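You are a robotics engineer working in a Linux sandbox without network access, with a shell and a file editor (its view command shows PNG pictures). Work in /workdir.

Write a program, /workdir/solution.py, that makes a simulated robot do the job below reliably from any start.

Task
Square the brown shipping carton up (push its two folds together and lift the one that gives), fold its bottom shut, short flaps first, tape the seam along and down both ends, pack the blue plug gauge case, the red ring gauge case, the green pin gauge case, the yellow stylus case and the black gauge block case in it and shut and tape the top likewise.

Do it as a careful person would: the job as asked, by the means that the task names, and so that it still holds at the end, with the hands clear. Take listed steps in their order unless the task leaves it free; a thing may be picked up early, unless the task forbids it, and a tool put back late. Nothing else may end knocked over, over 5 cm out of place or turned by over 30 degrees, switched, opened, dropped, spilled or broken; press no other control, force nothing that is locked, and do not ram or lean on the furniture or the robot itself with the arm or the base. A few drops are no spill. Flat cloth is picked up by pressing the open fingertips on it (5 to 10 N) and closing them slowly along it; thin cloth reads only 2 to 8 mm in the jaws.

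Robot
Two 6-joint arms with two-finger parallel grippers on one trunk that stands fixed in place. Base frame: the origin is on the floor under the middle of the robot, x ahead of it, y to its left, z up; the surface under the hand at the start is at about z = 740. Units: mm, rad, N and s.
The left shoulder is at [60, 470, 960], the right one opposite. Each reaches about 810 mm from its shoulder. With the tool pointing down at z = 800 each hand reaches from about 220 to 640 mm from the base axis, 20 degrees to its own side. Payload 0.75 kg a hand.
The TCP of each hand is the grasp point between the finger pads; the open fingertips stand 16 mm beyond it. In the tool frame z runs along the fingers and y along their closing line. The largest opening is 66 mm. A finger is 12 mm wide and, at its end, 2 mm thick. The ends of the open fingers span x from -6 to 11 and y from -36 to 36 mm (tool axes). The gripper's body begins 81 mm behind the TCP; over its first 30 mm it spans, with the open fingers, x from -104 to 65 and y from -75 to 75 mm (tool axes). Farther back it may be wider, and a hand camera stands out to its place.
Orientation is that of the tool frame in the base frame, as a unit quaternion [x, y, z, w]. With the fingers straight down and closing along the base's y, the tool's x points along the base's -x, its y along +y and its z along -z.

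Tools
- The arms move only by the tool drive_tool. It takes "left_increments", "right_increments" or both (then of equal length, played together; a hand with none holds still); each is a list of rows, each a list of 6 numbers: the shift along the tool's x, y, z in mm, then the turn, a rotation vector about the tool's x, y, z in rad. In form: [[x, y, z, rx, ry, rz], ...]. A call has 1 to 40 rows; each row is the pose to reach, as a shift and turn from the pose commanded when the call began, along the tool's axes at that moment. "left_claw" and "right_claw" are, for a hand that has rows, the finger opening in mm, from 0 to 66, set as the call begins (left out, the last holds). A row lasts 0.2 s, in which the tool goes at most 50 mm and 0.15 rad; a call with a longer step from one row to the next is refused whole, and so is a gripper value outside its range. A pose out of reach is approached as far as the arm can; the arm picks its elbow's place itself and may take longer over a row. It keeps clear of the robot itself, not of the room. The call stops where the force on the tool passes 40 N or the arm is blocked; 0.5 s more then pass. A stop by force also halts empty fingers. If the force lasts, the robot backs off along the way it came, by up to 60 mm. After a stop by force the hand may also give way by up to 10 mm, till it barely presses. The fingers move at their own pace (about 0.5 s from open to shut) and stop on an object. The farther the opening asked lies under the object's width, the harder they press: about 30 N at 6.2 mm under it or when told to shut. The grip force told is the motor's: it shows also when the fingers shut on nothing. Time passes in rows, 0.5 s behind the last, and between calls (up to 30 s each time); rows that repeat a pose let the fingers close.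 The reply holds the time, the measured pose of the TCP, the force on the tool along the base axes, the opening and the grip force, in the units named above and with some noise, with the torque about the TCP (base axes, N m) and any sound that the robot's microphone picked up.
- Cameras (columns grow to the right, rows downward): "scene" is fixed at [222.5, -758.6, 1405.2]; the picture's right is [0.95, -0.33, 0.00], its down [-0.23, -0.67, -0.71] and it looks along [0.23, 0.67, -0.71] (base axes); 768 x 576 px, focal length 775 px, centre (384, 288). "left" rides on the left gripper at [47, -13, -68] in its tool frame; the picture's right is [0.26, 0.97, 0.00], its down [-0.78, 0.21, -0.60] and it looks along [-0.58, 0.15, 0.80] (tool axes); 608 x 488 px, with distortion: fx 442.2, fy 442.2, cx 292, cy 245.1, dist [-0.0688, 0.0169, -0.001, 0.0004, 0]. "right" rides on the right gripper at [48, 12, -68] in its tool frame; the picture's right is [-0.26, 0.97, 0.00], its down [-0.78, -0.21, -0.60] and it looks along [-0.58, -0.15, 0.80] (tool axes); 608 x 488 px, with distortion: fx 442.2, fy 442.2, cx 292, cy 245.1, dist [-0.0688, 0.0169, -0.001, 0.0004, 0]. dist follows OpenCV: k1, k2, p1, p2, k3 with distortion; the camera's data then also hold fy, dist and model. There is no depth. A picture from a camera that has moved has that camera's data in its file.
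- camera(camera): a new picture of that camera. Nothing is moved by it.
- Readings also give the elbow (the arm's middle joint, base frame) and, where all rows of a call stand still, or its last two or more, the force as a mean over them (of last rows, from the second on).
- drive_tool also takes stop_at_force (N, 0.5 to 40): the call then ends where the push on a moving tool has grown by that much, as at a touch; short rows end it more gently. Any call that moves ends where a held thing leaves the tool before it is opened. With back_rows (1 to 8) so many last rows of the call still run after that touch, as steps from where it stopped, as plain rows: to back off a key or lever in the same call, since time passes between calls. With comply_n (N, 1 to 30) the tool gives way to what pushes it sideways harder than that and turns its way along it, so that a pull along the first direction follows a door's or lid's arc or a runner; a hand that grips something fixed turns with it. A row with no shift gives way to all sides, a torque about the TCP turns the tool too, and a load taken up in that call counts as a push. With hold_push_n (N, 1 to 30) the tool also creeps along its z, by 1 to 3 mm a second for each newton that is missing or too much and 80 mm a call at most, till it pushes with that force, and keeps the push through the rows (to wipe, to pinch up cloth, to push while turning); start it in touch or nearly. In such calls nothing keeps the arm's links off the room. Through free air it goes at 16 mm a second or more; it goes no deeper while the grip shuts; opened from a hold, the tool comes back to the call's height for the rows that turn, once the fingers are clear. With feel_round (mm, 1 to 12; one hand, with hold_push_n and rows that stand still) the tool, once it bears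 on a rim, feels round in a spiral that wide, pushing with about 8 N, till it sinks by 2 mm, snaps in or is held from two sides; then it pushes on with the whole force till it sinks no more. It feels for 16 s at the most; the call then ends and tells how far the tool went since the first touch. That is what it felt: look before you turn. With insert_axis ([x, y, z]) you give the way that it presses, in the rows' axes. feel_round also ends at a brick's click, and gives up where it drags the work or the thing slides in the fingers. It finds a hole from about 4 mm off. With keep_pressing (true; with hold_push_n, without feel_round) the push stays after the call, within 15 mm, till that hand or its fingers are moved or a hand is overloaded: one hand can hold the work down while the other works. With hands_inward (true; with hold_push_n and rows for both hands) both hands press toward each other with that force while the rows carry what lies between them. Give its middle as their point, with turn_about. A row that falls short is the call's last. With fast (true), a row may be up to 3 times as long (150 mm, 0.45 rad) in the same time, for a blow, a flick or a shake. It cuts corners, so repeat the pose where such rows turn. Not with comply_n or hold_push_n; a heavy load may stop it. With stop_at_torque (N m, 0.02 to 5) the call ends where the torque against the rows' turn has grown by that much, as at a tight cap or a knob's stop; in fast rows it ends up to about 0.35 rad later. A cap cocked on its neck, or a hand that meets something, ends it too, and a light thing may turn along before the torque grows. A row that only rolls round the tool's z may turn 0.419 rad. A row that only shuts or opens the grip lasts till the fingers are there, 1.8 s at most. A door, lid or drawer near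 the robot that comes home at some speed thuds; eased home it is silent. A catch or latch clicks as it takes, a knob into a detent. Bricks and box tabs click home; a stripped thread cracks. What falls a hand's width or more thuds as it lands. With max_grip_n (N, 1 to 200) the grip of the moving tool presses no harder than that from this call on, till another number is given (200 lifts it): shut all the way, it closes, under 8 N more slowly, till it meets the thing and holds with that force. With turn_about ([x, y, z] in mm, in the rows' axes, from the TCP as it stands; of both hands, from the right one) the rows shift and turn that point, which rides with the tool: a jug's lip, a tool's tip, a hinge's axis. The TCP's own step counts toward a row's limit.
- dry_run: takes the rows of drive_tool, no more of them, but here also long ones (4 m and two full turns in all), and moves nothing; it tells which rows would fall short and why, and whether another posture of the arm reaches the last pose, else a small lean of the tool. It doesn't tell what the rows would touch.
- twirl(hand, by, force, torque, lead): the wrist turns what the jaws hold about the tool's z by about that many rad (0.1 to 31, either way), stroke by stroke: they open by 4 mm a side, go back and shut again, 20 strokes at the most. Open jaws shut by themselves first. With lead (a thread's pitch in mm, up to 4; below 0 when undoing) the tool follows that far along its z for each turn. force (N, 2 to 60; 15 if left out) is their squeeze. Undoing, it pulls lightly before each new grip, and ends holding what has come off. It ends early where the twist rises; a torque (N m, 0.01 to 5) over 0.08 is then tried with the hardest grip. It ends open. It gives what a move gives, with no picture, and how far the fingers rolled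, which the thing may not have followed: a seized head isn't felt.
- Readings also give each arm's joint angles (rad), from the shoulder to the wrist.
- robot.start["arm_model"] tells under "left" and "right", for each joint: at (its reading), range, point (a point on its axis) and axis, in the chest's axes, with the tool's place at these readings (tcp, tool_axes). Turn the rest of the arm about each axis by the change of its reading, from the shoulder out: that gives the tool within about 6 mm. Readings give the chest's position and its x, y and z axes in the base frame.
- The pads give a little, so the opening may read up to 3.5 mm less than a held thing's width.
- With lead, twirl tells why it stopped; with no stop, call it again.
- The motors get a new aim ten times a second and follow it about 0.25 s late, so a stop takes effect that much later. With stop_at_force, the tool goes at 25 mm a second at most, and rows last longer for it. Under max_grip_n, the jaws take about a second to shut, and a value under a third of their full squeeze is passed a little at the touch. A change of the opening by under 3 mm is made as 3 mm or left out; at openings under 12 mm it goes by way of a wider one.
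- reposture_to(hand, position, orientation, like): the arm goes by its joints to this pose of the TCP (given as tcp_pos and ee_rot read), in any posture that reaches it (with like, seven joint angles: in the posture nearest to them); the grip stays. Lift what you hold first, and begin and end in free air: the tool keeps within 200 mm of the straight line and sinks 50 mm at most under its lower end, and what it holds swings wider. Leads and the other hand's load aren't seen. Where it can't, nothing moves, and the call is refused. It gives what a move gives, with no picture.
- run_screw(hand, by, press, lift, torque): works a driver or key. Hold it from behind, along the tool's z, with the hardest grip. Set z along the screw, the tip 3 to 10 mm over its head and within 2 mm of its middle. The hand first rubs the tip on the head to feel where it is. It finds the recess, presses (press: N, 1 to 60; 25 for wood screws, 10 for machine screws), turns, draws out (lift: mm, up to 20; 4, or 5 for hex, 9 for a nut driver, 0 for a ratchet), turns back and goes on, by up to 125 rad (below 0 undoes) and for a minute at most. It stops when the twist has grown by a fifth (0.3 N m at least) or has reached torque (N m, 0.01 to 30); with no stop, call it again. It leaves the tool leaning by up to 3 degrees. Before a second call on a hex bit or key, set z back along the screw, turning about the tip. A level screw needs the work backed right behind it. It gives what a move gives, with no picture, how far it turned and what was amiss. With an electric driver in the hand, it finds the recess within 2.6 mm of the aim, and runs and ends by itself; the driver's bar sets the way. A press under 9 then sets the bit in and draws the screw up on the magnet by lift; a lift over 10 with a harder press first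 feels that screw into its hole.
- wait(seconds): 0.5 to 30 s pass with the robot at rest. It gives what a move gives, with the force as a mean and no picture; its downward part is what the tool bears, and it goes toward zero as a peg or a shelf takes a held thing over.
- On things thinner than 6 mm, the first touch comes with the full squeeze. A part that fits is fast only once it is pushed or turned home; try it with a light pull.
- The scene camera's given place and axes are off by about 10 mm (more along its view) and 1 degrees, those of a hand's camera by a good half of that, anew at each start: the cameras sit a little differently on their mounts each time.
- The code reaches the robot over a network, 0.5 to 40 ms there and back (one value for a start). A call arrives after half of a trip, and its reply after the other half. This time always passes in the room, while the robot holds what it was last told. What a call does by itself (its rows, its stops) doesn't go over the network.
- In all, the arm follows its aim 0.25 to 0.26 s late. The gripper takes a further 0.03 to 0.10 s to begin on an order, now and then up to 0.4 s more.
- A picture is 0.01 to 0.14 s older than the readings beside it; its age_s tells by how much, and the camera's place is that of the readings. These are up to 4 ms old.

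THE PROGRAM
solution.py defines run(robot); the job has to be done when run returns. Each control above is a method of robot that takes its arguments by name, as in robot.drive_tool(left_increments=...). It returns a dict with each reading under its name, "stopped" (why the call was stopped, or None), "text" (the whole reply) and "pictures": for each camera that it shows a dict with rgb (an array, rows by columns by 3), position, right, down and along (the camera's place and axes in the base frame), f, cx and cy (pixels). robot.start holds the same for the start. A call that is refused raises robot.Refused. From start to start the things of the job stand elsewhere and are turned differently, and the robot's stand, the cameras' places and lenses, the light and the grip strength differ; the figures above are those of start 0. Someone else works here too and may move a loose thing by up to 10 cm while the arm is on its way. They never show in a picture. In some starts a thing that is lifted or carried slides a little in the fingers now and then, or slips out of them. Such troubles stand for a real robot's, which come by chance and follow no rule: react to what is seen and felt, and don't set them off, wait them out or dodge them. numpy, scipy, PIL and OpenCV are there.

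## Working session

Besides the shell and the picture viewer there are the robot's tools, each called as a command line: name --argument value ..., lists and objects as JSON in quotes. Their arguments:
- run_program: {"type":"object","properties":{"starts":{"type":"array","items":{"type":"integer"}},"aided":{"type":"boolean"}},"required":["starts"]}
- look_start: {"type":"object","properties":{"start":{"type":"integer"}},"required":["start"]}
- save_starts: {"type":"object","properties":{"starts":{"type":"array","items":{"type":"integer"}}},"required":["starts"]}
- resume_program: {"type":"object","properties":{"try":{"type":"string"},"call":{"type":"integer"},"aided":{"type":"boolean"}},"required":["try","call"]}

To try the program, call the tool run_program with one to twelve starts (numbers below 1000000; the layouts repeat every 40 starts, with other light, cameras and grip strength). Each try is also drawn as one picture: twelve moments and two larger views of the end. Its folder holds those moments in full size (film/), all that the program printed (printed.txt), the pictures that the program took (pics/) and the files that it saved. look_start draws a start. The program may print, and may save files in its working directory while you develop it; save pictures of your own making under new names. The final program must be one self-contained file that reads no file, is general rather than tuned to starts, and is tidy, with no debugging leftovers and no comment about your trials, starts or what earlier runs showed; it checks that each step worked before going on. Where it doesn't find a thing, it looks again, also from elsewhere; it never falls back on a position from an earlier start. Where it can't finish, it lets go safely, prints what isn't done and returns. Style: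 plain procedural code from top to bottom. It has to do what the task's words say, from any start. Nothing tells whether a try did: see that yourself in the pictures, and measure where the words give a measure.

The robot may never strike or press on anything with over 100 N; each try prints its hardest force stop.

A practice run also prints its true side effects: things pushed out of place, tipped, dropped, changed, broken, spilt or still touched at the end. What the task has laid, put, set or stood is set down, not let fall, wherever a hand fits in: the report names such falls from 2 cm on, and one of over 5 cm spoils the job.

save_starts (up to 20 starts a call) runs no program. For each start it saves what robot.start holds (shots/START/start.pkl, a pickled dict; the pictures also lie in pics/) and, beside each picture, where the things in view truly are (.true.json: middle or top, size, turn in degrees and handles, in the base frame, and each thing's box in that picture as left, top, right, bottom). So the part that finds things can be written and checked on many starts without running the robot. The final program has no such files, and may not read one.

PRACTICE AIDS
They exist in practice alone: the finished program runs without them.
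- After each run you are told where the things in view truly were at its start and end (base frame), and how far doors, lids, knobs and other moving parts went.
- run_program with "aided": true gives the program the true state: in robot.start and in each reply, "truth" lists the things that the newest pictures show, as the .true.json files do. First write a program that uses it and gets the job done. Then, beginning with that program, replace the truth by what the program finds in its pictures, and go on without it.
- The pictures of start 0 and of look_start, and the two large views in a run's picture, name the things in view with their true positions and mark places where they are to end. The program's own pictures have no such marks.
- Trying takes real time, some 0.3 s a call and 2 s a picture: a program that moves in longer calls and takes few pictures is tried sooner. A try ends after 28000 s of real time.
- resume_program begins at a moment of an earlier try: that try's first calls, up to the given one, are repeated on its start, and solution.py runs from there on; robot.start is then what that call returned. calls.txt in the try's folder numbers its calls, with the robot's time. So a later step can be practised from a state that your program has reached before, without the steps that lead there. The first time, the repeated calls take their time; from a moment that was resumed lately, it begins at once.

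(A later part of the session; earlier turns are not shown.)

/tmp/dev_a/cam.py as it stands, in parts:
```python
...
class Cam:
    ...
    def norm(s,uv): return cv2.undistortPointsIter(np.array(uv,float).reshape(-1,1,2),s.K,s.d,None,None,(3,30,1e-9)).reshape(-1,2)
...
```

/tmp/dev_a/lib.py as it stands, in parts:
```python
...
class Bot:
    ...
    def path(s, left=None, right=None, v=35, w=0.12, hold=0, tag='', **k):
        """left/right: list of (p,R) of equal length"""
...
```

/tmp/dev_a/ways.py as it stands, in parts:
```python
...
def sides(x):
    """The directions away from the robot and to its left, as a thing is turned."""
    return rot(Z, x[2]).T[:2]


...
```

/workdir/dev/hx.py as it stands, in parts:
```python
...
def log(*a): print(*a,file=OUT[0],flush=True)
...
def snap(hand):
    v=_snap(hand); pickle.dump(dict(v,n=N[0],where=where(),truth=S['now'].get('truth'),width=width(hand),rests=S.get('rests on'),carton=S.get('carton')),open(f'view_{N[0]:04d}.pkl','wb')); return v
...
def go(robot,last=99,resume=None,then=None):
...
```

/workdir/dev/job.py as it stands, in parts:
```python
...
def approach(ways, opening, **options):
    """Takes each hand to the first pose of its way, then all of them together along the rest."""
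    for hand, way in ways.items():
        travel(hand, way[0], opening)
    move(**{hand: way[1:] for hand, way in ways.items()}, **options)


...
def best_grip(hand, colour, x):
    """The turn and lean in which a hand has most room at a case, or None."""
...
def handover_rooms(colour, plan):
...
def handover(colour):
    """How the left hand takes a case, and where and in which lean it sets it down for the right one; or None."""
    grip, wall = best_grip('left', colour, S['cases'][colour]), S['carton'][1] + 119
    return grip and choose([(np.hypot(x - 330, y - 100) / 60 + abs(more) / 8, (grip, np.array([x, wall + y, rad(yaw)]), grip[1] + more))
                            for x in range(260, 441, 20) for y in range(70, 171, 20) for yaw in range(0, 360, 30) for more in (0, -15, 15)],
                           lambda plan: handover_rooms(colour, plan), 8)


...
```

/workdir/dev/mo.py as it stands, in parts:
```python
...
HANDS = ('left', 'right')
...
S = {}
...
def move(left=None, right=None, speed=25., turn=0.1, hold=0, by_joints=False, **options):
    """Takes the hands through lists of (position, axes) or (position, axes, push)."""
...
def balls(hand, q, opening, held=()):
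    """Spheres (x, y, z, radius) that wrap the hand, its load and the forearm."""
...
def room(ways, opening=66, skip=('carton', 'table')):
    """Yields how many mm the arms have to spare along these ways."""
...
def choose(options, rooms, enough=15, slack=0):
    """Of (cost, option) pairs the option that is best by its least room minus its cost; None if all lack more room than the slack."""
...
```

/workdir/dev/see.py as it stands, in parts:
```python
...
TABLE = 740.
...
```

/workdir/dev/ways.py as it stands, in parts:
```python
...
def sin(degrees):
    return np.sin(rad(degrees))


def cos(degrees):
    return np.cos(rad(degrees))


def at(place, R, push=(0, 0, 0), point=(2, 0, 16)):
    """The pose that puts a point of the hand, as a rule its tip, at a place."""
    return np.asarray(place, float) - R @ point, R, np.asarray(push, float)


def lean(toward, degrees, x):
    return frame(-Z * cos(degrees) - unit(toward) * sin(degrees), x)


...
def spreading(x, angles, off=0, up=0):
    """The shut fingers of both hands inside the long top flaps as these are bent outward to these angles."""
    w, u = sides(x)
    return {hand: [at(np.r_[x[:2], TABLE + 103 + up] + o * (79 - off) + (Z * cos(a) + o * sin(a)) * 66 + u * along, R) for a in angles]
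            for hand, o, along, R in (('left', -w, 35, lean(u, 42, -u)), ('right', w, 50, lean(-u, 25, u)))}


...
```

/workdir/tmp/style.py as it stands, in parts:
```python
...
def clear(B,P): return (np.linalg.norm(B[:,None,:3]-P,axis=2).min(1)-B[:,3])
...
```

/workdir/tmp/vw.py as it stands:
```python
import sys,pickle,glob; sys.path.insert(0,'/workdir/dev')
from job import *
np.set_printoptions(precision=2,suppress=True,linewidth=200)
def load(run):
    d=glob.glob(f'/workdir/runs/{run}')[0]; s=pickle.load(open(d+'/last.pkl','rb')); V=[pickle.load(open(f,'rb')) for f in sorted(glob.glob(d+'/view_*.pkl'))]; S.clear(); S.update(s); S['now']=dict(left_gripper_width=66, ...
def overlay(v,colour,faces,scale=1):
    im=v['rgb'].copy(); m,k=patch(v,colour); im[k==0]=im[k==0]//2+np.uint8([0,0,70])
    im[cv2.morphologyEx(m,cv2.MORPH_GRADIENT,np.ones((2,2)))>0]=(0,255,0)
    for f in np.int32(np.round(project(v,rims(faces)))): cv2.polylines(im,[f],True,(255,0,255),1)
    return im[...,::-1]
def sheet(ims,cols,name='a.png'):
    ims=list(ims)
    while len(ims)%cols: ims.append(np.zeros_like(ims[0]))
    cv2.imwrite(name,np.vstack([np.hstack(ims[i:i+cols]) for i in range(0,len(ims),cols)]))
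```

run_program --starts '[3007,3383,3218]' --aided true

```text
start 3007: the program ran to its end; ended at 664 s after 246 calls; force stops 0; side effects: rp carton front top is still touched; picture: runs/079_start3007/film.png
truly, at the start (base frame, mm): brown shipping carton middle [500.0, -200.0, 742.0], turned -80.0 degrees; blue plug gauge case middle [583.0, 113.0, 758.0], turned -85.0 degrees; brown shipping carton inside top [456.0, -208.0, 823.0], turned -80.0 degrees; red ring gauge case middle [610.0, 29.0, 759.0], turned -85.0 degrees; green pin gauge case middle [449.0, 16.0, 760.0], turned -85.0 degrees; yellow stylus case middle [457.0, 102.0, 757.0], turned -85.0 degrees; black gauge block case middle [529.0, 22.0, 758.0], turned -85.0 degrees; brown shipping carton front bottom flap middle [410.0, -216.0, 742.0], turned to 0.0 degrees (shut 90.0, open 0.0); brown shipping carton left bottom flap middle [407.0, -181.0, 748.0], turned to 0.0 degrees (shut 90.0, open 0.0); brown shipping carton back bottom flap middle [439.0, -374.0, 751.0], turned to 0.0 degrees (shut 90.0, open 0.0); brown shipping carton left wall middle [493.0, -165.0, 748.0], turned to 2.0 degrees (shut 90.0, open 0.0); grey outgoing tray middle [525.0, 62.0, 748.0], turned -85.0 degrees; brown shipping carton back wall middle [529.0, -357.0, 751.0], turned to 178.0 degrees (shut 90.0, open 0.0); brown shipping carton left top flap middle [579.0, -150.0, 748.0], turned to 0.0 degrees (shut 90.0, open 0.0); brown shipping carton front top flap middle [590.0, -183.0, 742.0], turned to 0.0 degrees (shut 90.0, open 0.0); brown shipping carton back top flap middle [619.0, -341.0, 751.0], turned to 0.0 degrees (shut 90.0, open 0.0)
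truly, at the end (base frame, mm): brown shipping carton middle [339.0, -308.0, 979.0], turned 37.0 degrees; blue plug gauge case middle [583.0, 113.0, 758.0], turned -85.0 degrees; brown shipping carton inside top [410.0, -333.0, 923.0], turned 37.0 degrees; red ring gauge case middle [610.0, 29.0, 759.0], turned -85.0 degrees; green pin gauge case middle [449.0, 16.0, 760.0], turned -85.0 degrees; yellow stylus case middle [457.0, 102.0, 757.0], turned -85.0 degrees; black gauge block case middle [529.0, 22.0, 758.0], turned -85.0 degrees; brown shipping carton front top flap middle [307.0, -353.0, 1050.0], turned to -18.7 degrees (shut 90.0, open 0.0); brown shipping carton left top flap middle [303.0, -468.0, 956.0], turned to -1.0 degrees (shut 90.0, open 0.0); brown shipping carton left wall middle [326.0, -415.0, 890.0], turned to 87.6 degrees (shut 90.0, open 0.0); brown shipping carton back top flap middle [445.0, -468.0, 1007.0], turned to -10.4 degrees (shut 90.0, open 0.0); brown shipping carton right top flap middle [453.0, -354.0, 1095.0], turned to 1.3 degrees (shut 90.0, open 0.0); brown shipping carton front bottom flap middle [382.0, -304.0, 930.0], turned to 90.2 degrees (shut 90.0, open 0.0); brown shipping carton left bottom flap middle [362.0, -367.0, 879.0], turned to 89.9 degrees (shut 90.0, open 0.0); brown shipping carton back wall middle [462.0, -409.0, 940.0], turned to 92.4 degrees (shut 90.0, open 0.0); brown shipping carton back bottom flap middle [445.0, -353.0, 912.0], turned to 89.8 degrees (shut 90.0, open 0.0)
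truly, parts that move: brown shipping carton front bottom flap turns from 90 (shut) to 0 (open) degrees: 0 at the start, 0 to 90.3 on the way, 90.2 at the end; brown shipping carton left bottom flap turns from 90 (shut) to 0 (open) degrees: 0 at the start, 0 to 148.3 on the way, 89.9 at the end; brown shipping carton back bottom flap turns from 90 (shut) to 0 (open) degrees: 0 at the start, -13.1 to 90.5 on the way, 89.8 at the end; brown shipping carton left wall turns from 90 (shut) to 0 (open) degrees: 2 at the start, 2 to 135 on the way, 87.6 at the end; brown shipping carton back wall turns from 90 (shut) to 0 (open) degrees: 178 at the start, 45 to 178 on the way, 92.4 at the end; brown shipping carton left top flap turns from 90 (shut) to 0 (open) degrees: 0 at the start, -1 to 7.9 on the way, -1 at the end; brown shipping carton front top flap turns from 90 (shut) to 0 (open) degrees: 0 at the start, -33 to 1.3 on the way, -18.7 at the end; brown shipping carton back top flap turns from 90 (shut) to 0 (open) degrees: 0 at the start, -27.5 to 1.1 on the way, -10.4 at the end

start 3383: the program ran to its end; ended at 734 s after 277 calls; force stops 0; side effects: none; picture: runs/079_start3383/film.png
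truly, at the start (base frame, mm): brown shipping carton middle [447.0, -195.0, 742.0], turned -93.0 degrees; blue plug gauge case middle [577.0, 68.0, 758.0], turned -174.0 degrees; brown shipping carton inside top [403.0, -193.0, 823.0], turned -93.0 degrees; red ring gauge case middle [493.0, 39.0, 759.0], turned -174.0 degrees; green pin gauge case middle [477.0, 201.0, 760.0], turned -174.0 degrees; yellow stylus case middle [564.0, 194.0, 757.0], turned -174.0 degrees; black gauge block case middle [485.0, 121.0, 758.0], turned -174.0 degrees; brown shipping carton left bottom flap middle [362.0, -155.0, 748.0], turned to 0.0 degrees (shut 90.0, open 0.0); brown shipping carton front bottom flap middle [356.0, -190.0, 742.0], turned to 0.0 degrees (shut 90.0, open 0.0); brown shipping carton left wall middle [449.0, -160.0, 748.0], turned to 2.0 degrees (shut 90.0, open 0.0); brown shipping carton back bottom flap middle [347.0, -350.0, 751.0], turned to 0.0 degrees (shut 90.0, open 0.0); brown shipping carton back wall middle [439.0, -355.0, 751.0], turned to 178.0 degrees (shut 90.0, open 0.0); brown shipping carton right bottom flap middle [349.0, -385.0, 745.0], turned to -0.0 degrees (shut 90.0, open 0.0); brown shipping carton right wall middle [437.0, -390.0, 745.0], turned to 2.0 degrees (shut 90.0, open 0.0); brown shipping carton left top flap middle [536.0, -165.0, 748.0], turned to 0.0 degrees (shut 90.0, open 0.0); brown shipping carton front top flap middle [538.0, -200.0, 742.0], turned to 0.0 degrees (shut 90.0, open 0.0)
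truly, at the end (base frame, mm): brown shipping carton middle [458.0, -147.0, 792.0], turned -87.0 degrees; blue plug gauge case middle [434.0, -160.0, 760.0], turned -3.0 degrees; brown shipping carton inside top [377.0, -152.0, 748.0], turned -87.0 degrees; red ring gauge case middle [332.0, -131.0, 761.0], turned 88.0 degrees; green pin gauge case middle [477.0, 201.0, 760.0], turned -174.0 degrees; yellow stylus case middle [564.0, 194.0, 757.0], turned -174.0 degrees; black gauge block case middle [485.0, 121.0, 758.0], turned -174.0 degrees; brown shipping carton back top flap middle [286.0, -161.0, 883.0], turned to -12.5 degrees (shut 90.0, open 0.0); brown shipping carton left top flap middle [370.0, -38.0, 880.0], turned to 1.0 degrees (shut 90.0, open 0.0); brown shipping carton front top flap middle [469.0, -147.0, 882.0], turned to -14.9 degrees (shut 90.0, open 0.0); brown shipping carton right top flap middle [384.0, -270.0, 880.0], turned to 1.4 degrees (shut 90.0, open 0.0); brown shipping carton back wall middle [295.0, -161.0, 792.0], turned to 91.3 degrees (shut 90.0, open 0.0); brown shipping carton left wall middle [370.0, -37.0, 792.0], turned to 88.7 degrees (shut 90.0, open 0.0); brown shipping carton right wall middle [384.0, -271.0, 792.0], turned to 88.7 degrees (shut 90.0, open 0.0); brown shipping carton back bottom flap middle [336.0, -158.0, 742.0], turned to 90.0 degrees (shut 90.0, open 0.0); brown shipping carton left bottom flap middle [373.0, -78.0, 746.0], turned to 90.0 degrees (shut 90.0, open 0.0)
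truly, parts that move: brown shipping carton left bottom flap turns from 90 (shut) to 0 (open) degrees: 0 at the start, 0 to 150.8 on the way, 90 at the end; brown shipping carton front bottom flap turns from 90 (shut) to 0 (open) degrees: 0 at the start, 0 to 90.5 on the way, 90.3 at the end; brown shipping carton left wall turns from 90 (shut) to 0 (open) degrees: 2 at the start, 2 to 135 on the way, 88.7 at the end; brown shipping carton back bottom flap turns from 90 (shut) to 0 (open) degrees: 0 at the start, -12.4 to 90.5 on the way, 90 at the end; brown shipping carton back wall turns from 90 (shut) to 0 (open) degrees: 178 at the start, 45 to 178 on the way, 91.3 at the end; brown shipping carton right bottom flap turns from 90 (shut) to 0 (open) degrees: -0 at the start, -0 to 157.9 on the way, 90 at the end; brown shipping carton right wall turns from 90 (shut) to 0 (open) degrees: 2 at the start, 2 to 135 on the way, 88.7 at the end; brown shipping carton left top flap turns from 90 (shut) to 0 (open) degrees: 0 at the start, 0 to 1 on the way, 1 at the end

start 3218: the program ran to its end; ended at 627 s after 230 calls; force stops 0; side effects: none; picture: runs/079_start3218/film.png
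truly, at the start (base frame, mm): brown shipping carton middle [476.0, -214.0, 742.0], turned -102.0 degrees; blue plug gauge case middle [545.0, 94.0, 758.0], turned -96.0 degrees; brown shipping carton inside top [433.0, -205.0, 823.0], turned -102.0 degrees; red ring gauge case middle [556.0, 6.0, 759.0], turned -96.0 degrees; green pin gauge case middle [394.0, 23.0, 760.0], turned -96.0 degrees; yellow stylus case middle [418.0, 107.0, 757.0], turned -96.0 degrees; black gauge block case middle [474.0, 15.0, 758.0], turned -96.0 degrees; brown shipping carton front bottom flap middle [387.0, -195.0, 742.0], turned to 0.0 degrees (shut 90.0, open 0.0); brown shipping carton left bottom flap middle [398.0, -161.0, 748.0], turned to 0.0 degrees (shut 90.0, open 0.0); brown shipping carton back bottom flap middle [354.0, -351.0, 751.0], turned to 0.0 degrees (shut 90.0, open 0.0); brown shipping carton left wall middle [484.0, -180.0, 748.0], turned to 2.0 degrees (shut 90.0, open 0.0); brown shipping carton right bottom flap middle [350.0, -386.0, 745.0], turned to -0.0 degrees (shut 90.0, open 0.0); brown shipping carton back wall middle [443.0, -370.0, 751.0], turned to 178.0 degrees (shut 90.0, open 0.0); brown shipping carton right wall middle [436.0, -405.0, 745.0], turned to 2.0 degrees (shut 90.0, open 0.0); brown shipping carton left top flap middle [569.0, -198.0, 748.0], turned to 0.0 degrees (shut 90.0, open 0.0); brown shipping carton front top flap middle [566.0, -233.0, 742.0], turned to 0.0 degrees (shut 90.0, open 0.0)
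truly, at the end (base frame, mm): brown shipping carton middle [462.0, -167.0, 792.0], turned -87.0 degrees; blue plug gauge case middle [515.0, 92.0, 758.0], turned -96.0 degrees; red ring gauge case middle [556.0, 6.0, 759.0], turned -96.0 degrees; green pin gauge case middle [394.0, 23.0, 760.0], turned -96.0 degrees; yellow stylus case middle [418.0, 107.0, 757.0], turned -96.0 degrees; black gauge block case middle [474.0, 15.0, 758.0], turned -96.0 degrees; grey outgoing tray middle [478.0, 55.0, 748.0], turned -96.0 degrees; brown shipping carton left wall middle [373.0, -57.0, 792.0], turned to 88.4 degrees (shut 90.0, open 0.0); brown shipping carton left top flap middle [373.0, -57.0, 880.0], turned to -0.0 degrees (shut 90.0, open 0.0); brown shipping carton left bottom flap middle [377.0, -98.0, 746.0], turned to 91.0 degrees (shut 90.0, open 0.0); brown shipping carton front top flap middle [472.0, -166.0, 882.0], turned to -15.1 degrees (shut 90.0, open 0.0); red tape gun middle [502.0, -638.0, 769.0], turned 6.0 degrees; brown shipping carton back wall middle [299.0, -181.0, 792.0], turned to 91.6 degrees (shut 90.0, open 0.0); brown shipping carton back top flap middle [290.0, -181.0, 883.0], turned to -12.4 degrees (shut 90.0, open 0.0); brown shipping carton right top flap middle [387.0, -289.0, 880.0], turned to 1.4 degrees (shut 90.0, open 0.0); yellow polishing cloth middle [451.0, -833.0, 759.0], its own corners [[395.0, -835.0, 741.0], [450.0, -915.0, 741.0], [501.0, -912.0, 745.0], [440.0, -694.0, 741.0]], 27% lying open
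truly, parts that move: brown shipping carton front bottom flap turns from 90 (shut) to 0 (open) degrees: 0 at the start, 0 to 90.5 on the way, 90.3 at the end; brown shipping carton left bottom flap turns from 90 (shut) to 0 (open) degrees: 0 at the start, 0 to 151 on the way, 91 at the end; brown shipping carton back bottom flap turns from 90 (shut) to 0 (open) degrees: 0 at the start, -13.3 to 90.6 on the way, 90 at the end; brown shipping carton left wall turns from 90 (shut) to 0 (open) degrees: 2 at the start, 2 to 135 on the way, 88.4 at the end; brown shipping carton right bottom flap turns from 90 (shut) to 0 (open) degrees: -0 at the start, -0 to 160.4 on the way, 94.1 at the end; brown shipping carton back wall turns from 90 (shut) to 0 (open) degrees: 178 at the start, 45 to 178 on the way, 91.6 at the end; brown shipping carton right wall turns from 90 (shut) to 0 (open) degrees: 2 at the start, 2 to 135 on the way, 88.4 at the end; brown shipping carton left top flap turns from 90 (shut) to 0 (open) degrees: 0 at the start, 0 to 0 on the way, -0 at the end
```

```bash
cd /workdir; for r in 079_start3007 079_start3383; do echo == $r; sed -n '/step 6 /,/step 8 /p' runs/$r/trace.txt | cut -c1-220 | grep -vE "quarter_turn" | head -32; done; echo; tail -14 runs/079_start3218/trace.txt | cut -c1-250
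```

```text
== 079_start3007
=== step 6 turn_over call 194 t=544 real 917
   . 194 place [415 -180 0] 9.09
   . 207 locate side [376 -181] [-1 86 90 90 90 90] q0.85 | BBF=90 LBF=91 LW=88 RBF=96 M[382 -183 824] y-1 t0,0
   . 207 place [415 -180 0] 13.54
   . 220 locate bottom [413 -172] [-2 88 1 1 0 -6] q0.65 | LW=88 RBF=94 M[419 -184 793] y-1 t-0,-90
   . 220 locate bottom [413 -172] [-2 88 1 1 0 -6] q0.65 | LW=88 RBF=94 M[419 -184 793] y-1 t-0,-90
   . 220 locate bottom [413 -173] [-3 88 1 1 0 -6] q0.66 | LW=88 RBF=94 M[419 -184 793] y-1 t-0,-90
   . 220 locate bottom [413 -173] [-3 88 1 1 0 -6] q0.66 | LW=88 RBF=94 M[419 -184 793] y-1 t-0,-90
   . 220 locate bottom [413 -173] [-3 88 1 1 0 -6] q0.66 | LW=88 RBF=94 M[419 -184 793] y-1 t-0,-90
   . 220 locate bottom [413 -173] [-3 88 1 1 0 -6] q0.66 | LW=88 RBF=94 M[419 -184 793] y-1 t-0,-90
   . 220 locate bottom [413 -173] [-3 88 1 1 0 -6] q0.66 | LW=88 RBF=94 M[419 -184 793] y-1 t-0,-90
   . 224 locate bottom [414 -185] [-2 88 1 0 0 1] q0.58 | LBF=90 LW=88 M[419 -184 793] y-1 t0,-90
   . 224 locate bottom [414 -185] [-2 88 1 0 0 1] q0.58 | LBF=90 LW=88 M[419 -184 793] y-1 t0,-90
   . 224 locate bottom [414 -185] [-2 88 1 0 0 1] q0.58 | LBF=90 LW=88 M[419 -184 793] y-1 t0,-90
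   . 224 locate bottom [414 -185] [-2 88 1 0 0 1] q0.58 | LBF=90 LW=88 M[419 -184 793] y-1 t0,-90
   . 224 locate bottom [414 -185] [-2 88 1 0 0 1] q0.58 | LBF=90 LW=88 M[419 -184 793] y-1 t0,-90
   . 224 locate bottom [414 -185] [-2 88 1 0 0 1] q0.58 | LBF=90 LW=88 M[419 -184 793] y-1 t0,-90
   . 224 locate bottom [414 -185] [-2 88 1 0 0 1] q0.58 | LBF=90 LW=88 M[419 -184 793] y-1 t0,-90
   . 228 locate bottom [414 -185] [-2 88 1 0 0 1] q0.64 | LBF=90 LW=88 M[419 -184 793] y-1 t0,-90
=== step 7 spread call 228 t=618 real 1080
#231 approach<spread l[353 -149 907] e[-2 -1 -2] F[2 -2 2] w0 r[476 -136 909] e[-1 2 0] F[1 1 2] w0   | BBF=90 FBF=90 LBF=90 LW=88 M[419 -184 793] y-1 t0,-90 
#232 spread l[309 -144 904] e[11 2 7] F[8 -9 1] w0 r[529 -134 898] e[-5 5 2] F[-12 -3 2] w0   | BBF=90 BTF=-28 FBF=90 FTF=-33 LBF=90 LW=88 M[421 -182 793] y-0 t0,-90 
#233 spread l[331 -146 907] e[0 1 -2] F[-5 8 0] w0 r[501 -139 905] e[0 -1 -4] F[9 4 -1] w0   | BBF=90 BTF=-12 FBF=90 FTF=-22 LBF=90 LW=88 M[404 -193 800] y5 t2,-87 
#234 spread l[345 -148 977] e[-2 -1 -2] F[-8 9 -2] w14 r[486 -139 975] e[1 -1 -4] F[2 0 -5] w14   | BBF=90 BTF=-12 FBF=90 FTF=-21 LBF=90 LW=88 M[394 -194 872] y5 t1,-86 
   . 238 locate bottom [452 -223] [-3 89 -13 -3 -31 6] q0.07 | BBF=90 BTF=-10 FBF=90 FTF=-20 LBF=90 LW=88 M[439 -277 1021] y-42 t14,-57
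   . 238 locate bottom [549 -252] [-37 87 -10 16 -14 5] q0.15 | BBF=90 BTF=-10 FBF=90 FTF=-20 LBF=90 LW=88 M[439 -277 1021] y-42 t14,-57
   . 238 locate bottom [549 -252] [-37 87 -10 16 -14 5] q0.15 | BBF=90 BTF=-10 FBF=90 FTF=-20 LBF=90 LW=88 M[439 -277 1021] y-42 t14,-57
   . 238 locate bottom [461 -176] [-20 88 3 1 3 5] q0.16 | BBF=90 BTF=-10 FBF=90 FTF=-20 LBF=90 LW=88 M[439 -277 1021] y-42 t14,-57
   . 238 locate bottom [461 -176] [-20 88 3 1 3 5] q0.16 | BBF=90 BTF=-10 FBF=90 FTF=-20 LBF=90 LW=88 M[439 -277 1021] y-42 t14,-57
   . 238 locate bottom [461 -176] [-20 88 3 1 3 5] q0.16 | BBF=90 BTF=-10 FBF=90 FTF=-20 LBF=90 LW=88 M[439 -277 1021] y-42 t14,-57
   . 238 locate bottom [461 -176] [-20 88 3 1 3 5] q0.16 | BBF=90 BTF=-10 FBF=90 FTF=-20 LBF=90 LW=88 M[439 -277 1021] y-42 t14,-57
   . 242 locate bottom [534 -263] [-30 89 3 -1 -3 17] q0.05 | BBF=90 BTF=-10 FBF=90 FTF=-19 LBF=90 LW=88 M[401 -358 960] y127 t-37,-109
== 079_start3383
=== step 6 turn_over call 180 t=498 real 828
   . 180 place [385 -165 0] 22.81
   . 193 locate side [344 -162] [0 89 89 90 90 90] q0.95 | BBF=90 LBF=94 LW=89 RBF=95 M[340 -165 824] y-0 t0,0
   . 193 place [385 -165 0] 24.5
   . 206 locate bottom [382 -163] [0 91 1 -3 0 2] q0.89 | LBF=93 LW=89 RBF=93 M[381 -166 793] y-1 t0,-90
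=== step 7 spread call 206 t=549 real 893
#209 approach<spread l[320 -129 908] e[-1 -1 -1] F[2 -2 3] w0 r[443 -113 908] e[0 1 -1] F[1 1 2] w0   | BBF=90 FBF=90 LBF=93 LW=89 M[380 -166 793] y-1 t0,-90 
#210 spread l[275 -125 903] e[11 2 6] F[7 -7 1] w0 r[494 -108 898] e[-6 6 1] F[-11 -4 2] w0   | BBF=90 BTF=-29 FBF=90 FTF=-34 LBF=92 LW=89 M[379 -161 793] y2 t-0,-90 
#211 spread l[298 -127 907] e[0 0 -2] F[-4 8 0] w0 r[467 -113 907] e[0 1 -2] F[6 4 1] w0   | BBF=90 BTF=-13 FBF=90 FTF=-15 LBF=92 LW=89 M[379 -162 793] y2 t-0,-90 
#212 spread l[312 -128 978] e[0 0 -1] F[-1 1 -3] w14 r[451 -114 977] e[0 0 -2] F[0 -1 -3] w14   | BBF=90 BTF=-13 FBF=90 FTF=-15 LBF=92 LW=89 M[375 -159 793] y3 t-0,-90 
   . 216 locate bottom [378 -157] [5 89 -11 -1 -16 3] q0.79 | BTF=-13 FTF=-15 LW=89 RBF=93 M[375 -159 792] y4 t-0,-90
=== step 8 make_room call 216 t=574 real 931

   . 217 locate bottom [383 -182] [-1 89 0 -4 2 5] q0.82 | LW=88 RBF=94 M[380 -178 793] y-0 t-0,-90
=== step 7 spread call 217 t=583 real 980
#220 approach<spread l[321 -147 908] e[-1 0 -1] F[2 -1 3] w0 r[444 -134 908] e[-1 0 -1] F[2 0 2] w0   | BBF=90 FBF=90 LBF=92 LW=88 M[380 -178 793] y-0 t0,-90 
#221 spread l[276 -144 903] e[11 2 7] F[9 -8 0] w0 r[495 -128 897] e[-6 6 1] F[-12 -1 1] w0   | BBF=90 BTF=-29 FBF=90 FTF=-34 LBF=91 LW=88 M[382 -173 793] y3 t-0,-90 
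#222 spread l[298 -146 908] e[0 1 -1] F[-5 8 0] w0 r[467 -132 908] e[-1 1 -1] F[7 4 0] w0   | BBF=90 BTF=-14 FBF=90 FTF=-15 LBF=91 LW=88 M[382 -175 793] y3 t-0,-90 
#223 spread l[313 -146 976] e[-1 1 -3] F[0 -1 -3] w14 r[453 -133 978] e[1 0 -1] F[0 0 -3] w14   | BBF=90 BTF=-12 FBF=90 FTF=-15 LBF=91 LW=88 M[380 -174 793] y3 t-0,-90 
   . 227 locate bottom [384 -178] [4 89 -12 -1 -16 4] q0.91 | BTF=-12 FTF=-15 LW=88 RBF=94 M[380 -174 793] y3 t-0,-90
=== step 8 make_room call 227 t=608 real 1028
   . 227 aside [0 0]
=== step 9 pack call 227 t=608 real 1034
   . 227 relay blue (0, 10) [300 71 270] 10 4.0
   . 230 again blue [-31 -1 0] 0.98 [515 92 758] y-96
  !!  Trouble('the blue case has been moved') ['pack:771', 'relay:716', 'take_case:690', 'check:29']
ENOUGH
```

```bash
cd /workdir && sed -n 1,25p dev/ways.py; sed -n 52,75p dev/ways.py; ls runs/079_start3007/at_*; cat > solution.py <<'E'
import sys; sys.path.insert(0,'/workdir/dev')
from hx import *
def probe():
    x=S['carton']
    approach({hand: spreading(x, [0], 18, 50)[hand] + spreading(x, [0], 18)[hand] for hand in HANDS}, 0, speed=15)
    for a in (0,12,24,30,36,36,30,24,12,5):
        move(**spreading(x,[a]),speed=6,hold=4*(a==36)); log('angle',a); job.snap('right')
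    move(**spreading(x, [0], 10, 70), left_claw=14, right_claw=14); job.snap('right')
def run(robot): go(robot,6,('079_start3007',228),probe)
E
```

```text
from see import *


def sin(degrees):
    return np.sin(rad(degrees))


def cos(degrees):
    return np.cos(rad(degrees))


def at(place, R, push=(0, 0, 0), point=(2, 0, 16)):
    """The pose that puts a point of the hand, as a rule its tip, at a place."""
    return np.asarray(place, float) - R @ point, R, np.asarray(push, float)


def lean(toward, degrees, x):
    return frame(-Z * cos(degrees) - unit(toward) * sin(degrees), x)


def sliding(place, to, R):
    """A hand that presses down on a place and draws it to another."""
    return [at(place + 60 * Z, R), at(place + 8 * Z, R), at(place, R, -7 * Z), at(to, R, 4 * unit(to - place) - 7 * Z), at(to + 3 * Z, R), at(to + 60 * Z, R)]


    return dict(right=way)


def short_folding(x, height, angles, radius=48, off=0):
    """The inner fingers of both hands on the short flaps as these are bent in to these angles."""
    w, u = sides(x)
    way = dict(left=[], right=[])
    for hand, o, back in zip(HANDS, (u, -u), (15, 5)):
        for angle in angles:
            flap, out = Z * cos(angle) - o * sin(angle), o * cos(angle) + Z * sin(angle)
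            R = frame(-Z - o * np.tan(rad(np.interp(angle, [0, 90, 160], [25, 20, 12]))) + w * np.tan(rad(back)), -w)
            way[hand].append(at(np.r_[x[:2], height + 47] + o * 116.7 + flap * radius + out * (3 + off) + w * 20, R, -3 * out * (angle > 140),
                                (6, -34 * np.sign(R[:, 1] @ o), 16)))
    return way


def long_folding(x, height, angles, radius=60, off=0, press=0):
    """The shut fingers of both hands on the long flaps as these are bent to these angles."""
    w, u = sides(x)
    return {hand: [at(np.r_[x[:2], height + 50.5] + o * 81.7 + (Z * cos(a) - o * sin(a)) * radius + (o * cos(a) + Z * sin(a)) * (3 + off)
                      + u * (45 + ahead * cos(a)), R, -press * Z * (a > 88)) for a in angles]
            for hand, o, ahead, R in (('left', -w, 0, lean(u - w, 45, u - w) @ rot(Z, rad(150))), ('right', w, 10, lean(-u, 30, u)))}


runs/079_start3007/at_0_0.pkl
runs/079_start3007/at_102_4.pkl
runs/079_start3007/at_128_5.pkl
runs/079_start3007/at_194_6.pkl
runs/079_start3007/at_228_7.pkl
runs/079_start3007/at_47_1.pkl
runs/079_start3007/at_58_2.pkl
runs/079_start3007/at_88_3.pkl
```

resume_program --try "079_start3007" --call 228 --aided true

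```text
start 3007: the program ran to its end; ended at 641 s after 25 calls; force stops 0; side effects: none; picture: runs/080_start3007/film.png
truly, at the start (base frame, mm): brown shipping carton middle [500.0, -200.0, 742.0], turned -80.0 degrees; blue plug gauge case middle [583.0, 113.0, 758.0], turned -85.0 degrees; brown shipping carton inside top [456.0, -208.0, 823.0], turned -80.0 degrees; red ring gauge case middle [610.0, 29.0, 759.0], turned -85.0 degrees; green pin gauge case middle [449.0, 16.0, 760.0], turned -85.0 degrees; yellow stylus case middle [457.0, 102.0, 757.0], turned -85.0 degrees; black gauge block case middle [529.0, 22.0, 758.0], turned -85.0 degrees; brown shipping carton front bottom flap middle [410.0, -216.0, 742.0], turned to 0.0 degrees (shut 90.0, open 0.0); brown shipping carton left bottom flap middle [407.0, -181.0, 748.0], turned to 0.0 degrees (shut 90.0, open 0.0); brown shipping carton back bottom flap middle [439.0, -374.0, 751.0], turned to 0.0 degrees (shut 90.0, open 0.0); brown shipping carton left wall middle [493.0, -165.0, 748.0], turned to 2.0 degrees (shut 90.0, open 0.0); grey outgoing tray middle [525.0, 62.0, 748.0], turned -85.0 degrees; brown shipping carton back wall middle [529.0, -357.0, 751.0], turned to 178.0 degrees (shut 90.0, open 0.0); brown shipping carton left top flap middle [579.0, -150.0, 748.0], turned to 0.0 degrees (shut 90.0, open 0.0); brown shipping carton front top flap middle [590.0, -183.0, 742.0], turned to 0.0 degrees (shut 90.0, open 0.0); brown shipping carton back top flap middle [619.0, -341.0, 751.0], turned to 0.0 degrees (shut 90.0, open 0.0)
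truly, at the end (base frame, mm): brown shipping carton middle [501.0, -177.0, 792.0], turned -89.0 degrees; blue plug gauge case middle [583.0, 113.0, 758.0], turned -85.0 degrees; red ring gauge case middle [610.0, 29.0, 759.0], turned -85.0 degrees; green pin gauge case middle [449.0, 16.0, 760.0], turned -85.0 degrees; yellow stylus case middle [457.0, 102.0, 757.0], turned -85.0 degrees; black gauge block case middle [529.0, 22.0, 758.0], turned -85.0 degrees; brown shipping carton front top flap middle [512.0, -177.0, 882.0], turned to -15.1 degrees (shut 90.0, open 0.0); brown shipping carton back top flap middle [330.0, -187.0, 883.0], turned to -11.7 degrees (shut 90.0, open 0.0); brown shipping carton left top flap middle [417.0, -66.0, 880.0], turned to 1.4 degrees (shut 90.0, open 0.0); brown shipping carton right top flap middle [422.0, -298.0, 880.0], turned to 1.4 degrees (shut 90.0, open 0.0); brown shipping carton back wall middle [338.0, -187.0, 792.0], turned to 92.4 degrees (shut 90.0, open 0.0); brown shipping carton left wall middle [417.0, -65.0, 792.0], turned to 87.6 degrees (shut 90.0, open 0.0); brown shipping carton front bottom flap middle [461.0, -178.0, 742.0], turned to 90.2 degrees (shut 90.0, open 0.0); brown shipping carton back bottom flap middle [379.0, -186.0, 742.0], turned to 90.0 degrees (shut 90.0, open 0.0); brown shipping carton left bottom flap middle [420.0, -106.0, 746.0], turned to 90.0 degrees (shut 90.0, open 0.0); brown shipping carton right wall middle [422.0, -299.0, 792.0], turned to 87.6 degrees (shut 90.0, open 0.0)
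truly, parts that move: brown shipping carton front bottom flap turns from 90 (shut) to 0 (open) degrees: 0 at the start, 0 to 90.3 on the way, 90.2 at the end; brown shipping carton left bottom flap turns from 90 (shut) to 0 (open) degrees: 0 at the start, 0 to 148.3 on the way, 90 at the end; brown shipping carton back bottom flap turns from 90 (shut) to 0 (open) degrees: 0 at the start, -13.1 to 90.5 on the way, 90 at the end; brown shipping carton left wall turns from 90 (shut) to 0 (open) degrees: 2 at the start, 2 to 135 on the way, 87.6 at the end; brown shipping carton back wall turns from 90 (shut) to 0 (open) degrees: 178 at the start, 45 to 178 on the way, 92.4 at the end; brown shipping carton left top flap turns from 90 (shut) to 0 (open) degrees: 0 at the start, -0.2 to 7.9 on the way, 1.4 at the end; brown shipping carton front top flap turns from 90 (shut) to 0 (open) degrees: 0 at the start, -32.9 to 2.6 on the way, -15.1 at the end; brown shipping carton back top flap turns from 90 (shut) to 0 (open) degrees: 0 at the start, -26.9 to 1.1 on the way, -11.7 at the end
```

```bash
cd /workdir; cut -c1-200 runs/080_start3007/trace.txt; python3 - <<'E'
import glob,pickle,cv2,numpy as np
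ims=[]
for f in sorted(glob.glob('/workdir/runs/080_start3007/view_*.pkl'))[:6]+sorted(glob.glob('/workdir/runs/079_start3007/view_*.pkl'))[-5:][::2][:2]:
    v=pickle.load(open(f,'rb')); im=cv2.resize(v['rgb'][...,::-1].copy(),(456,366)); cv2.putText(im,f[-8:-4],(5,18),0,0.6,(0,255,255),2); ims.append(im)
ims=ims[:6]
cv2.imwrite('/workdir/tmp/mt.png',np.vstack([np.hstack(ims[i:i+3]) for i in (0,3)]))
E
```

```text
=== end call 228 t=618 real 1127
#231 approach l[353 -149 907] e[-2 -1 -2] F[2 -2 3] w0 r[476 -136 908] e[-1 1 -1] F[1 0 2] w0   | BBF=90 FBF=90 LBF=90 LW=88 M[419 -184 793] y-1 t0,-90 
#232  l[340 -146 910] e[4 2 1] F[8 -10 0] w0 r[493 -136 909] e[-3 2 0] F[-10 -3 0] w0   | BBF=90 BTF=-4 FBF=90 FTF=-6 LBF=90 LW=88 M[419 -182 793] y-1 t0,-90 
angle 0
#234  l[331 -145 910] e[8 2 3] F[9 -8 1] w0 r[504 -135 908] e[-5 3 0] F[-11 -2 1] w0   | BBF=90 BTF=-11 FBF=90 FTF=-13 LBF=90 LW=88 M[421 -182 793] y-0 t0,-90 
angle 12
#236  l[322 -143 909] e[12 3 6] F[10 -10 0] w0 r[517 -134 904] e[-5 5 1] F[-13 -4 1] w0   | BBF=90 BTF=-18 FBF=90 FTF=-22 LBF=90 LW=88 M[421 -181 793] y-0 t0,-90 
angle 24
#238  l[315 -143 907] e[12 3 7] F[11 -10 2] w0 r[523 -134 901] e[-5 5 1] F[-14 -4 1] w0   | BBF=90 BTF=-22 FBF=90 FTF=-27 LBF=90 LW=88 M[421 -181 792] y-0 t0,-90 
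angle 30
#240  l[310 -143 904] e[12 3 8] F[10 -9 1] w0 r[529 -134 898] e[-5 6 2] F[-13 -3 2] w0   | BBF=90 BTF=-27 FBF=90 FTF=-33 LBF=90 LW=88 M[422 -181 792] y-0 t-0,-90 
angle 36
#242  l[310 -143 904] e[12 3 8] F[9 -7 0] w0 r[529 -134 898] e[-5 6 2] F[-12 -3 2] w0   | BBF=90 BTF=-27 FBF=90 FTF=-33 LBF=90 LW=88 M[422 -181 793] y-0 t-0,-90 
angle 36
#244  l[310 -144 907] e[7 2 7] F[-2 9 2] w0 r[525 -136 900] e[-3 3 0] F[5 5 1] w0   | BBF=90 BTF=-25 FBF=90 FTF=-28 LBF=90 LW=88 M[422 -183 793] y-0 t-0,-90 
angle 30
#246  l[315 -145 909] e[5 1 6] F[-4 8 4] w0 r[520 -137 903] e[-2 2 0] F[7 5 0] w0   | BBF=90 BTF=-22 FBF=90 FTF=-24 LBF=90 LW=88 M[423 -184 793] y-0 t-0,-90 
angle 24
#248  l[325 -146 910] e[2 1 3] F[-4 7 2] w0 r[509 -139 906] e[0 0 -1] F[8 4 -1] w0   | BBF=90 BTF=-15 FBF=90 FTF=-16 LBF=90 LW=88 M[423 -184 793] y-0 t-0,-90 
angle 12
#250  l[332 -146 907] e[1 1 -2] F[-6 9 0] w0 r[501 -139 907] e[0 0 -2] F[8 4 -1] w0   | BBF=90 BTF=-13 FBF=90 FTF=-15 LBF=90 LW=88 M[423 -184 793] y-0 t0,-90 
angle 5
#252  l[346 -147 976] e[0 1 -3] F[-6 10 -2] w14 r[485 -137 978] e[0 0 -1] F[-1 0 -3] w14   | BBF=90 BTF=-12 FBF=90 FTF=-15 LBF=90 LW=88 M[420 -182 792] y1 t0,-90 
```

View /workdir/tmp/mt.png

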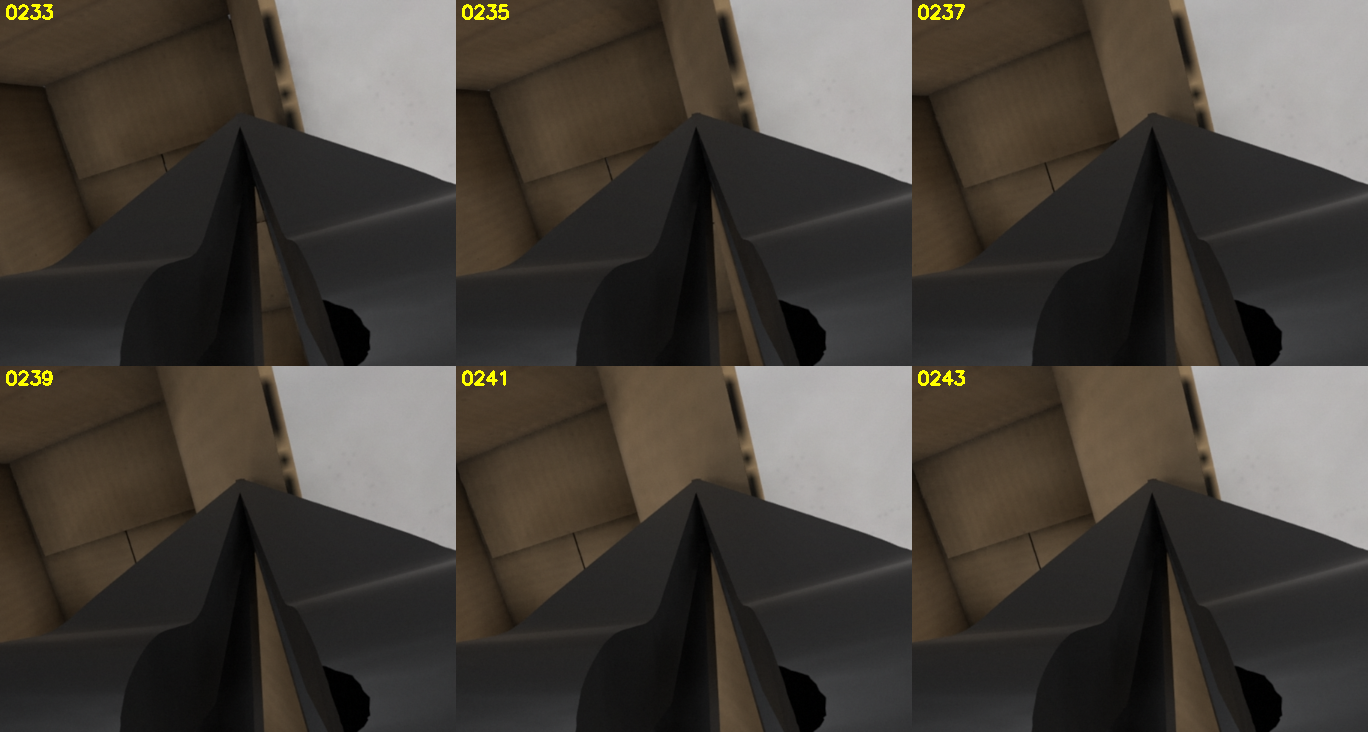

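```bash
cd /workdir && sed -n '/^def standing_rooms/,$p' dev/ways.py | head -80; cat > tmp/sp.py <<'E'
from vw import *
import job
job.dbg=lambda *a:None
def sp(x,angles,off,up,yl,yr,al=35,ar=50):
    w,u=sides(x)
    return {hand: [at(np.r_[x[:2], TABLE + 103 + up] + o * (79 - off) + (Z * cos(a) + o * sin(a)) * 66 + u * along, R) for a in angles]
            for hand, o, along, R in (('left', -w, al, lean(u, 42, -u)@rot(Z,rad(yl))), ('right', w, ar, lean(-u, 25, u)@rot(Z,rad(yr))))}
for f in sorted(glob.glob('/workdir/runs/07[79]_*/at_*_7.pkl'))[::2]:
    S.clear(); S.update(pickle.load(open(f,'rb'))); S['now']=dict(left_gripper_width=0,right_gripper_width=0); x=S['carton']; print(f[14:],x[:2].round())
    for h in HANDS:
        out=[]
        for y in (-90,-60,-45,0,45,60,90):
            W=[sp(x,[a],o,up,y*(h=='left'),y*(h=='right')) for a,o,up in((0,18,50),(0,18,0),(36,0,0),(0,10,70))]
            way={h:[w[h][0] for w in W]}; r=list(room(way,0))
            g=[]
            for w in W:
                A,B=(balls(k,ik(k,*w[k][0][:2]),0) for k in HANDS); g.append((np.linalg.norm(A[:,None,:3]-B[:,:3],axis=2)-A[:,3:]-B[:,3]).min())
            out.append(f'{y}: f{min(r[:4]):.0f} r{min(r[4:]):.0f} a{min(g):.0f}')
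        print('  ',h,' | '.join(out))
f=glob.glob('/workdir/runs/079_start3218/at_*_9.pkl')[0]; S.clear(); S.update(pickle.load(open(f,'rb'))); S['now']=dict(left_gripper_width=66,right_gripper_width=66)
S['things'].pop('blue'); print('edge',S['edge'],'tray',S['tray'],S['carton'][:3])
for c in ('red','green','yellow','black'):
    print(c,best_grip('right',c,S['cases'][c]),best_grip('left',c,S['cases'][c]),handover(c))
    g=best_grip('left',c,S['cases'][c]); wall=S['carton'][1]+119
    if g:
        P=[(g,np.array([x,wall+y,rad(yaw)]),g[1]+m) for x in range(260,361,10) for y in range(70,171,20) for yaw in range(0,360,30) for m in (0,-15,15)]
        p=choose([(0,p) for p in P],lambda p:handover_rooms(c,p),20,30); print('   ',p,np.round(list(handover_rooms(c,p))))
E
cd tmp && time python3 sp.py
```

```text
def standing_rooms(x, deep):
    """Room for the carton itself at this place."""
    yield outline(x, deep, 119)[:, 0].min() - S['edge'] + 10
    yield distances(outline(x, deep, 119), ('carton', 'table')).min() - 5


def closing_rooms(x, height):
    """Room for folding and taping the upper end of the carton at this place."""
    yield from standing_rooms(x, 84)
    skip = ('carton', 'table', 'gun')
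    for part in taping(x, height, True):
        yield from room(part, 22, skip)
    yield from room(short_folding(x, height, [153, 100, 50, 0]))
    yield from room(long_folding(x, height, [95, 50, 0, -40]), 0)
    yield from room(holding(x, height, False, [0, 60]))
    yield from room(holding(x, height, True, [0, 30]), 0)
    if height == HEIGHTS['flaps']:
        yield from room(rolling(x, x, False, [0], off=12), 40)
    centre, axes = level(x, height)
    hand = balls('right', ik('right', *gun_lifting(S['gun place'], [0])['right'][0]), 66)
    yield (np.linalg.norm(np.maximum(np.abs((hand[:, :3] - centre) @ axes)[:, :2] - [84, 119], 0), axis=1) - hand[:, 3])[:-4].min()


def lying_rooms(x):
    """Room for laying the carton on its side at this place and for taking it up again."""
    yield from standing_rooms(x, 92)
    yield from room(rolling(x, x, False, [90], off=12), 40)
    yield from room(rolling(x, x, True, [0], off=12), 40)


def upright_rooms(x):
    """Room for setting the carton on its bottom at this place and for spreading its top flaps."""
    yield from standing_rooms(x, 84)
    yield from room(rolling(x, x, True, [90], off=12), 40)
    yield from room(spreading(x, [0, 36]), 0)
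077_start1000/at_222_7.pkl [ 429. -165.]
   left -90: f30 r125 a22 | -60: f3 r104 a15 | -45: f-14 r97 a20 | 0: f31 r120 a27 | 45: f29 r114 a26 | 60: f29 r116 a29 | 90: f28 r113 a10
   right -90: f32 r62 a21 | -60: f32 r60 a16 | -45: f33 r66 a21 | 0: f34 r83 a27 | 45: f14 r87 a27 | 60: f-13 r82 a30 | 90: f28 r74 a11
077_start2002/at_226_7.pkl [ 382. -124.]
   left -90: f33 r88 a22 | -60: f-16 r89 a15 | -45: f-3 r87 a20 | 0: f33 r87 a27 | 45: f33 r87 a26 | 60: f33 r87 a29 | 90: f34 r88 a10
   right -90: f48 r171 a21 | -60: f48 r169 a16 | -45: f49 r176 a21 | 0: f49 r177 a27 | 45: f5 r177 a27 | 60: f-13 r177 a30 | 90: f35 r176 a11
077_start2085/at_216_7.pkl [ 384. -167.]
   left -90: f39 r90 a22 | -60: f10 r91 a15 | -45: f-16 r87 a20 | 0: f39 r89 a27 | 45: f39 r89 a26 | 60: f39 r89 a29 | 90: f40 r90 a10
   right -90: f57 r157 a21 | -60: f57 r155 a16 | -45: f57 r162 a21 | 0: f58 r177 a27 | 45: f14 r179 a27 | 60: f-12 r176 a30 | 90: f25 r169 a11
077_start2171/at_206_7.pkl [ 368. -243.]
   left -90: f-9 r79 a22 | -60: f-8 r80 a15 | -45: f-8 r80 a20 | 0: f-8 r79 a27 | 45: f-9 r79 a26 | 60: f-9 r79 a29 | 90: f-10 r79 a10
   right -90: f73 r109 a21 | -60: f73 r108 a16 | -45: f73 r115 a21 | 0: f74 r130 a27 | 45: f32 r135 a27 | 60: f5 r129 a30 | 90: f6 r121 a11
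079_start3007/at_228_7.pkl [ 414. -185.]
   left -90: f19 r115 a22 | -60: f13 r102 a15 | -45: f-15 r95 a20 | 0: f19 r114 a27 | 45: f18 r110 a26 | 60: f17 r112 a29 | 90: f17 r109 a10
   right -90: f50 r163 a21 | -60: f50 r163 a16 | -45: f50 r170 a21 | 0: f51 r179 a27 | 45: f22 r179 a27 | 60: f-4 r179 a30 | 90: f18 r175 a11
079_start3383/at_206_7.pkl [ 382. -163.]
   left -90: f37 r88 a22 | -60: f7 r89 a15 | -45: f-13 r87 a20 | 0: f37 r88 a27 | 45: f37 r87 a26 | 60: f37 r87 a29 | 90: f38 r88 a10
   right -90: f56 r153 a21 | -60: f57 r152 a16 | -45: f57 r159 a21 | 0: f57 r174 a27 | 45: f14 r177 a27 | 60: f-12 r173 a30 | 90: f25 r165 a11
edge 273.0 tray [479.04  52.73  -0.11] [ 383.58 -177.93    0.08]
red None (70, -30) None
    ((70, -30), array([310.  ,  71.07,   1.57]), -15) [ 8.  9. 56. 66.  3. 34. -0.]
green (-10, 20) (270, 20) ((270, 20), array([400.  ,  31.07,   0.  ]), 20)
    ((270, 20), array([310.  ,  71.07,   0.  ]), 35) [ 6.  7. 24. 29.  0. 50.  2.]
yellow None (0, 0) ((0, 0), array([300.  ,  71.07,   1.57]), 0)
    ((0, 0), array([300.  ,  71.07,   1.57]), 0) [ 4. 23. 52. 62.  4. 12.  4.]
black None (0, 10) ((0, 10), array([300.  ,  51.07,   4.71]), 10)
    ((0, 10), array([310.  ,  51.07,   0.  ]), -5) [ 7.  6. 43. 52. 19. 28. 10.]
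real	0m10.128s
user	0m10.191s
sys	0m0.072s
```

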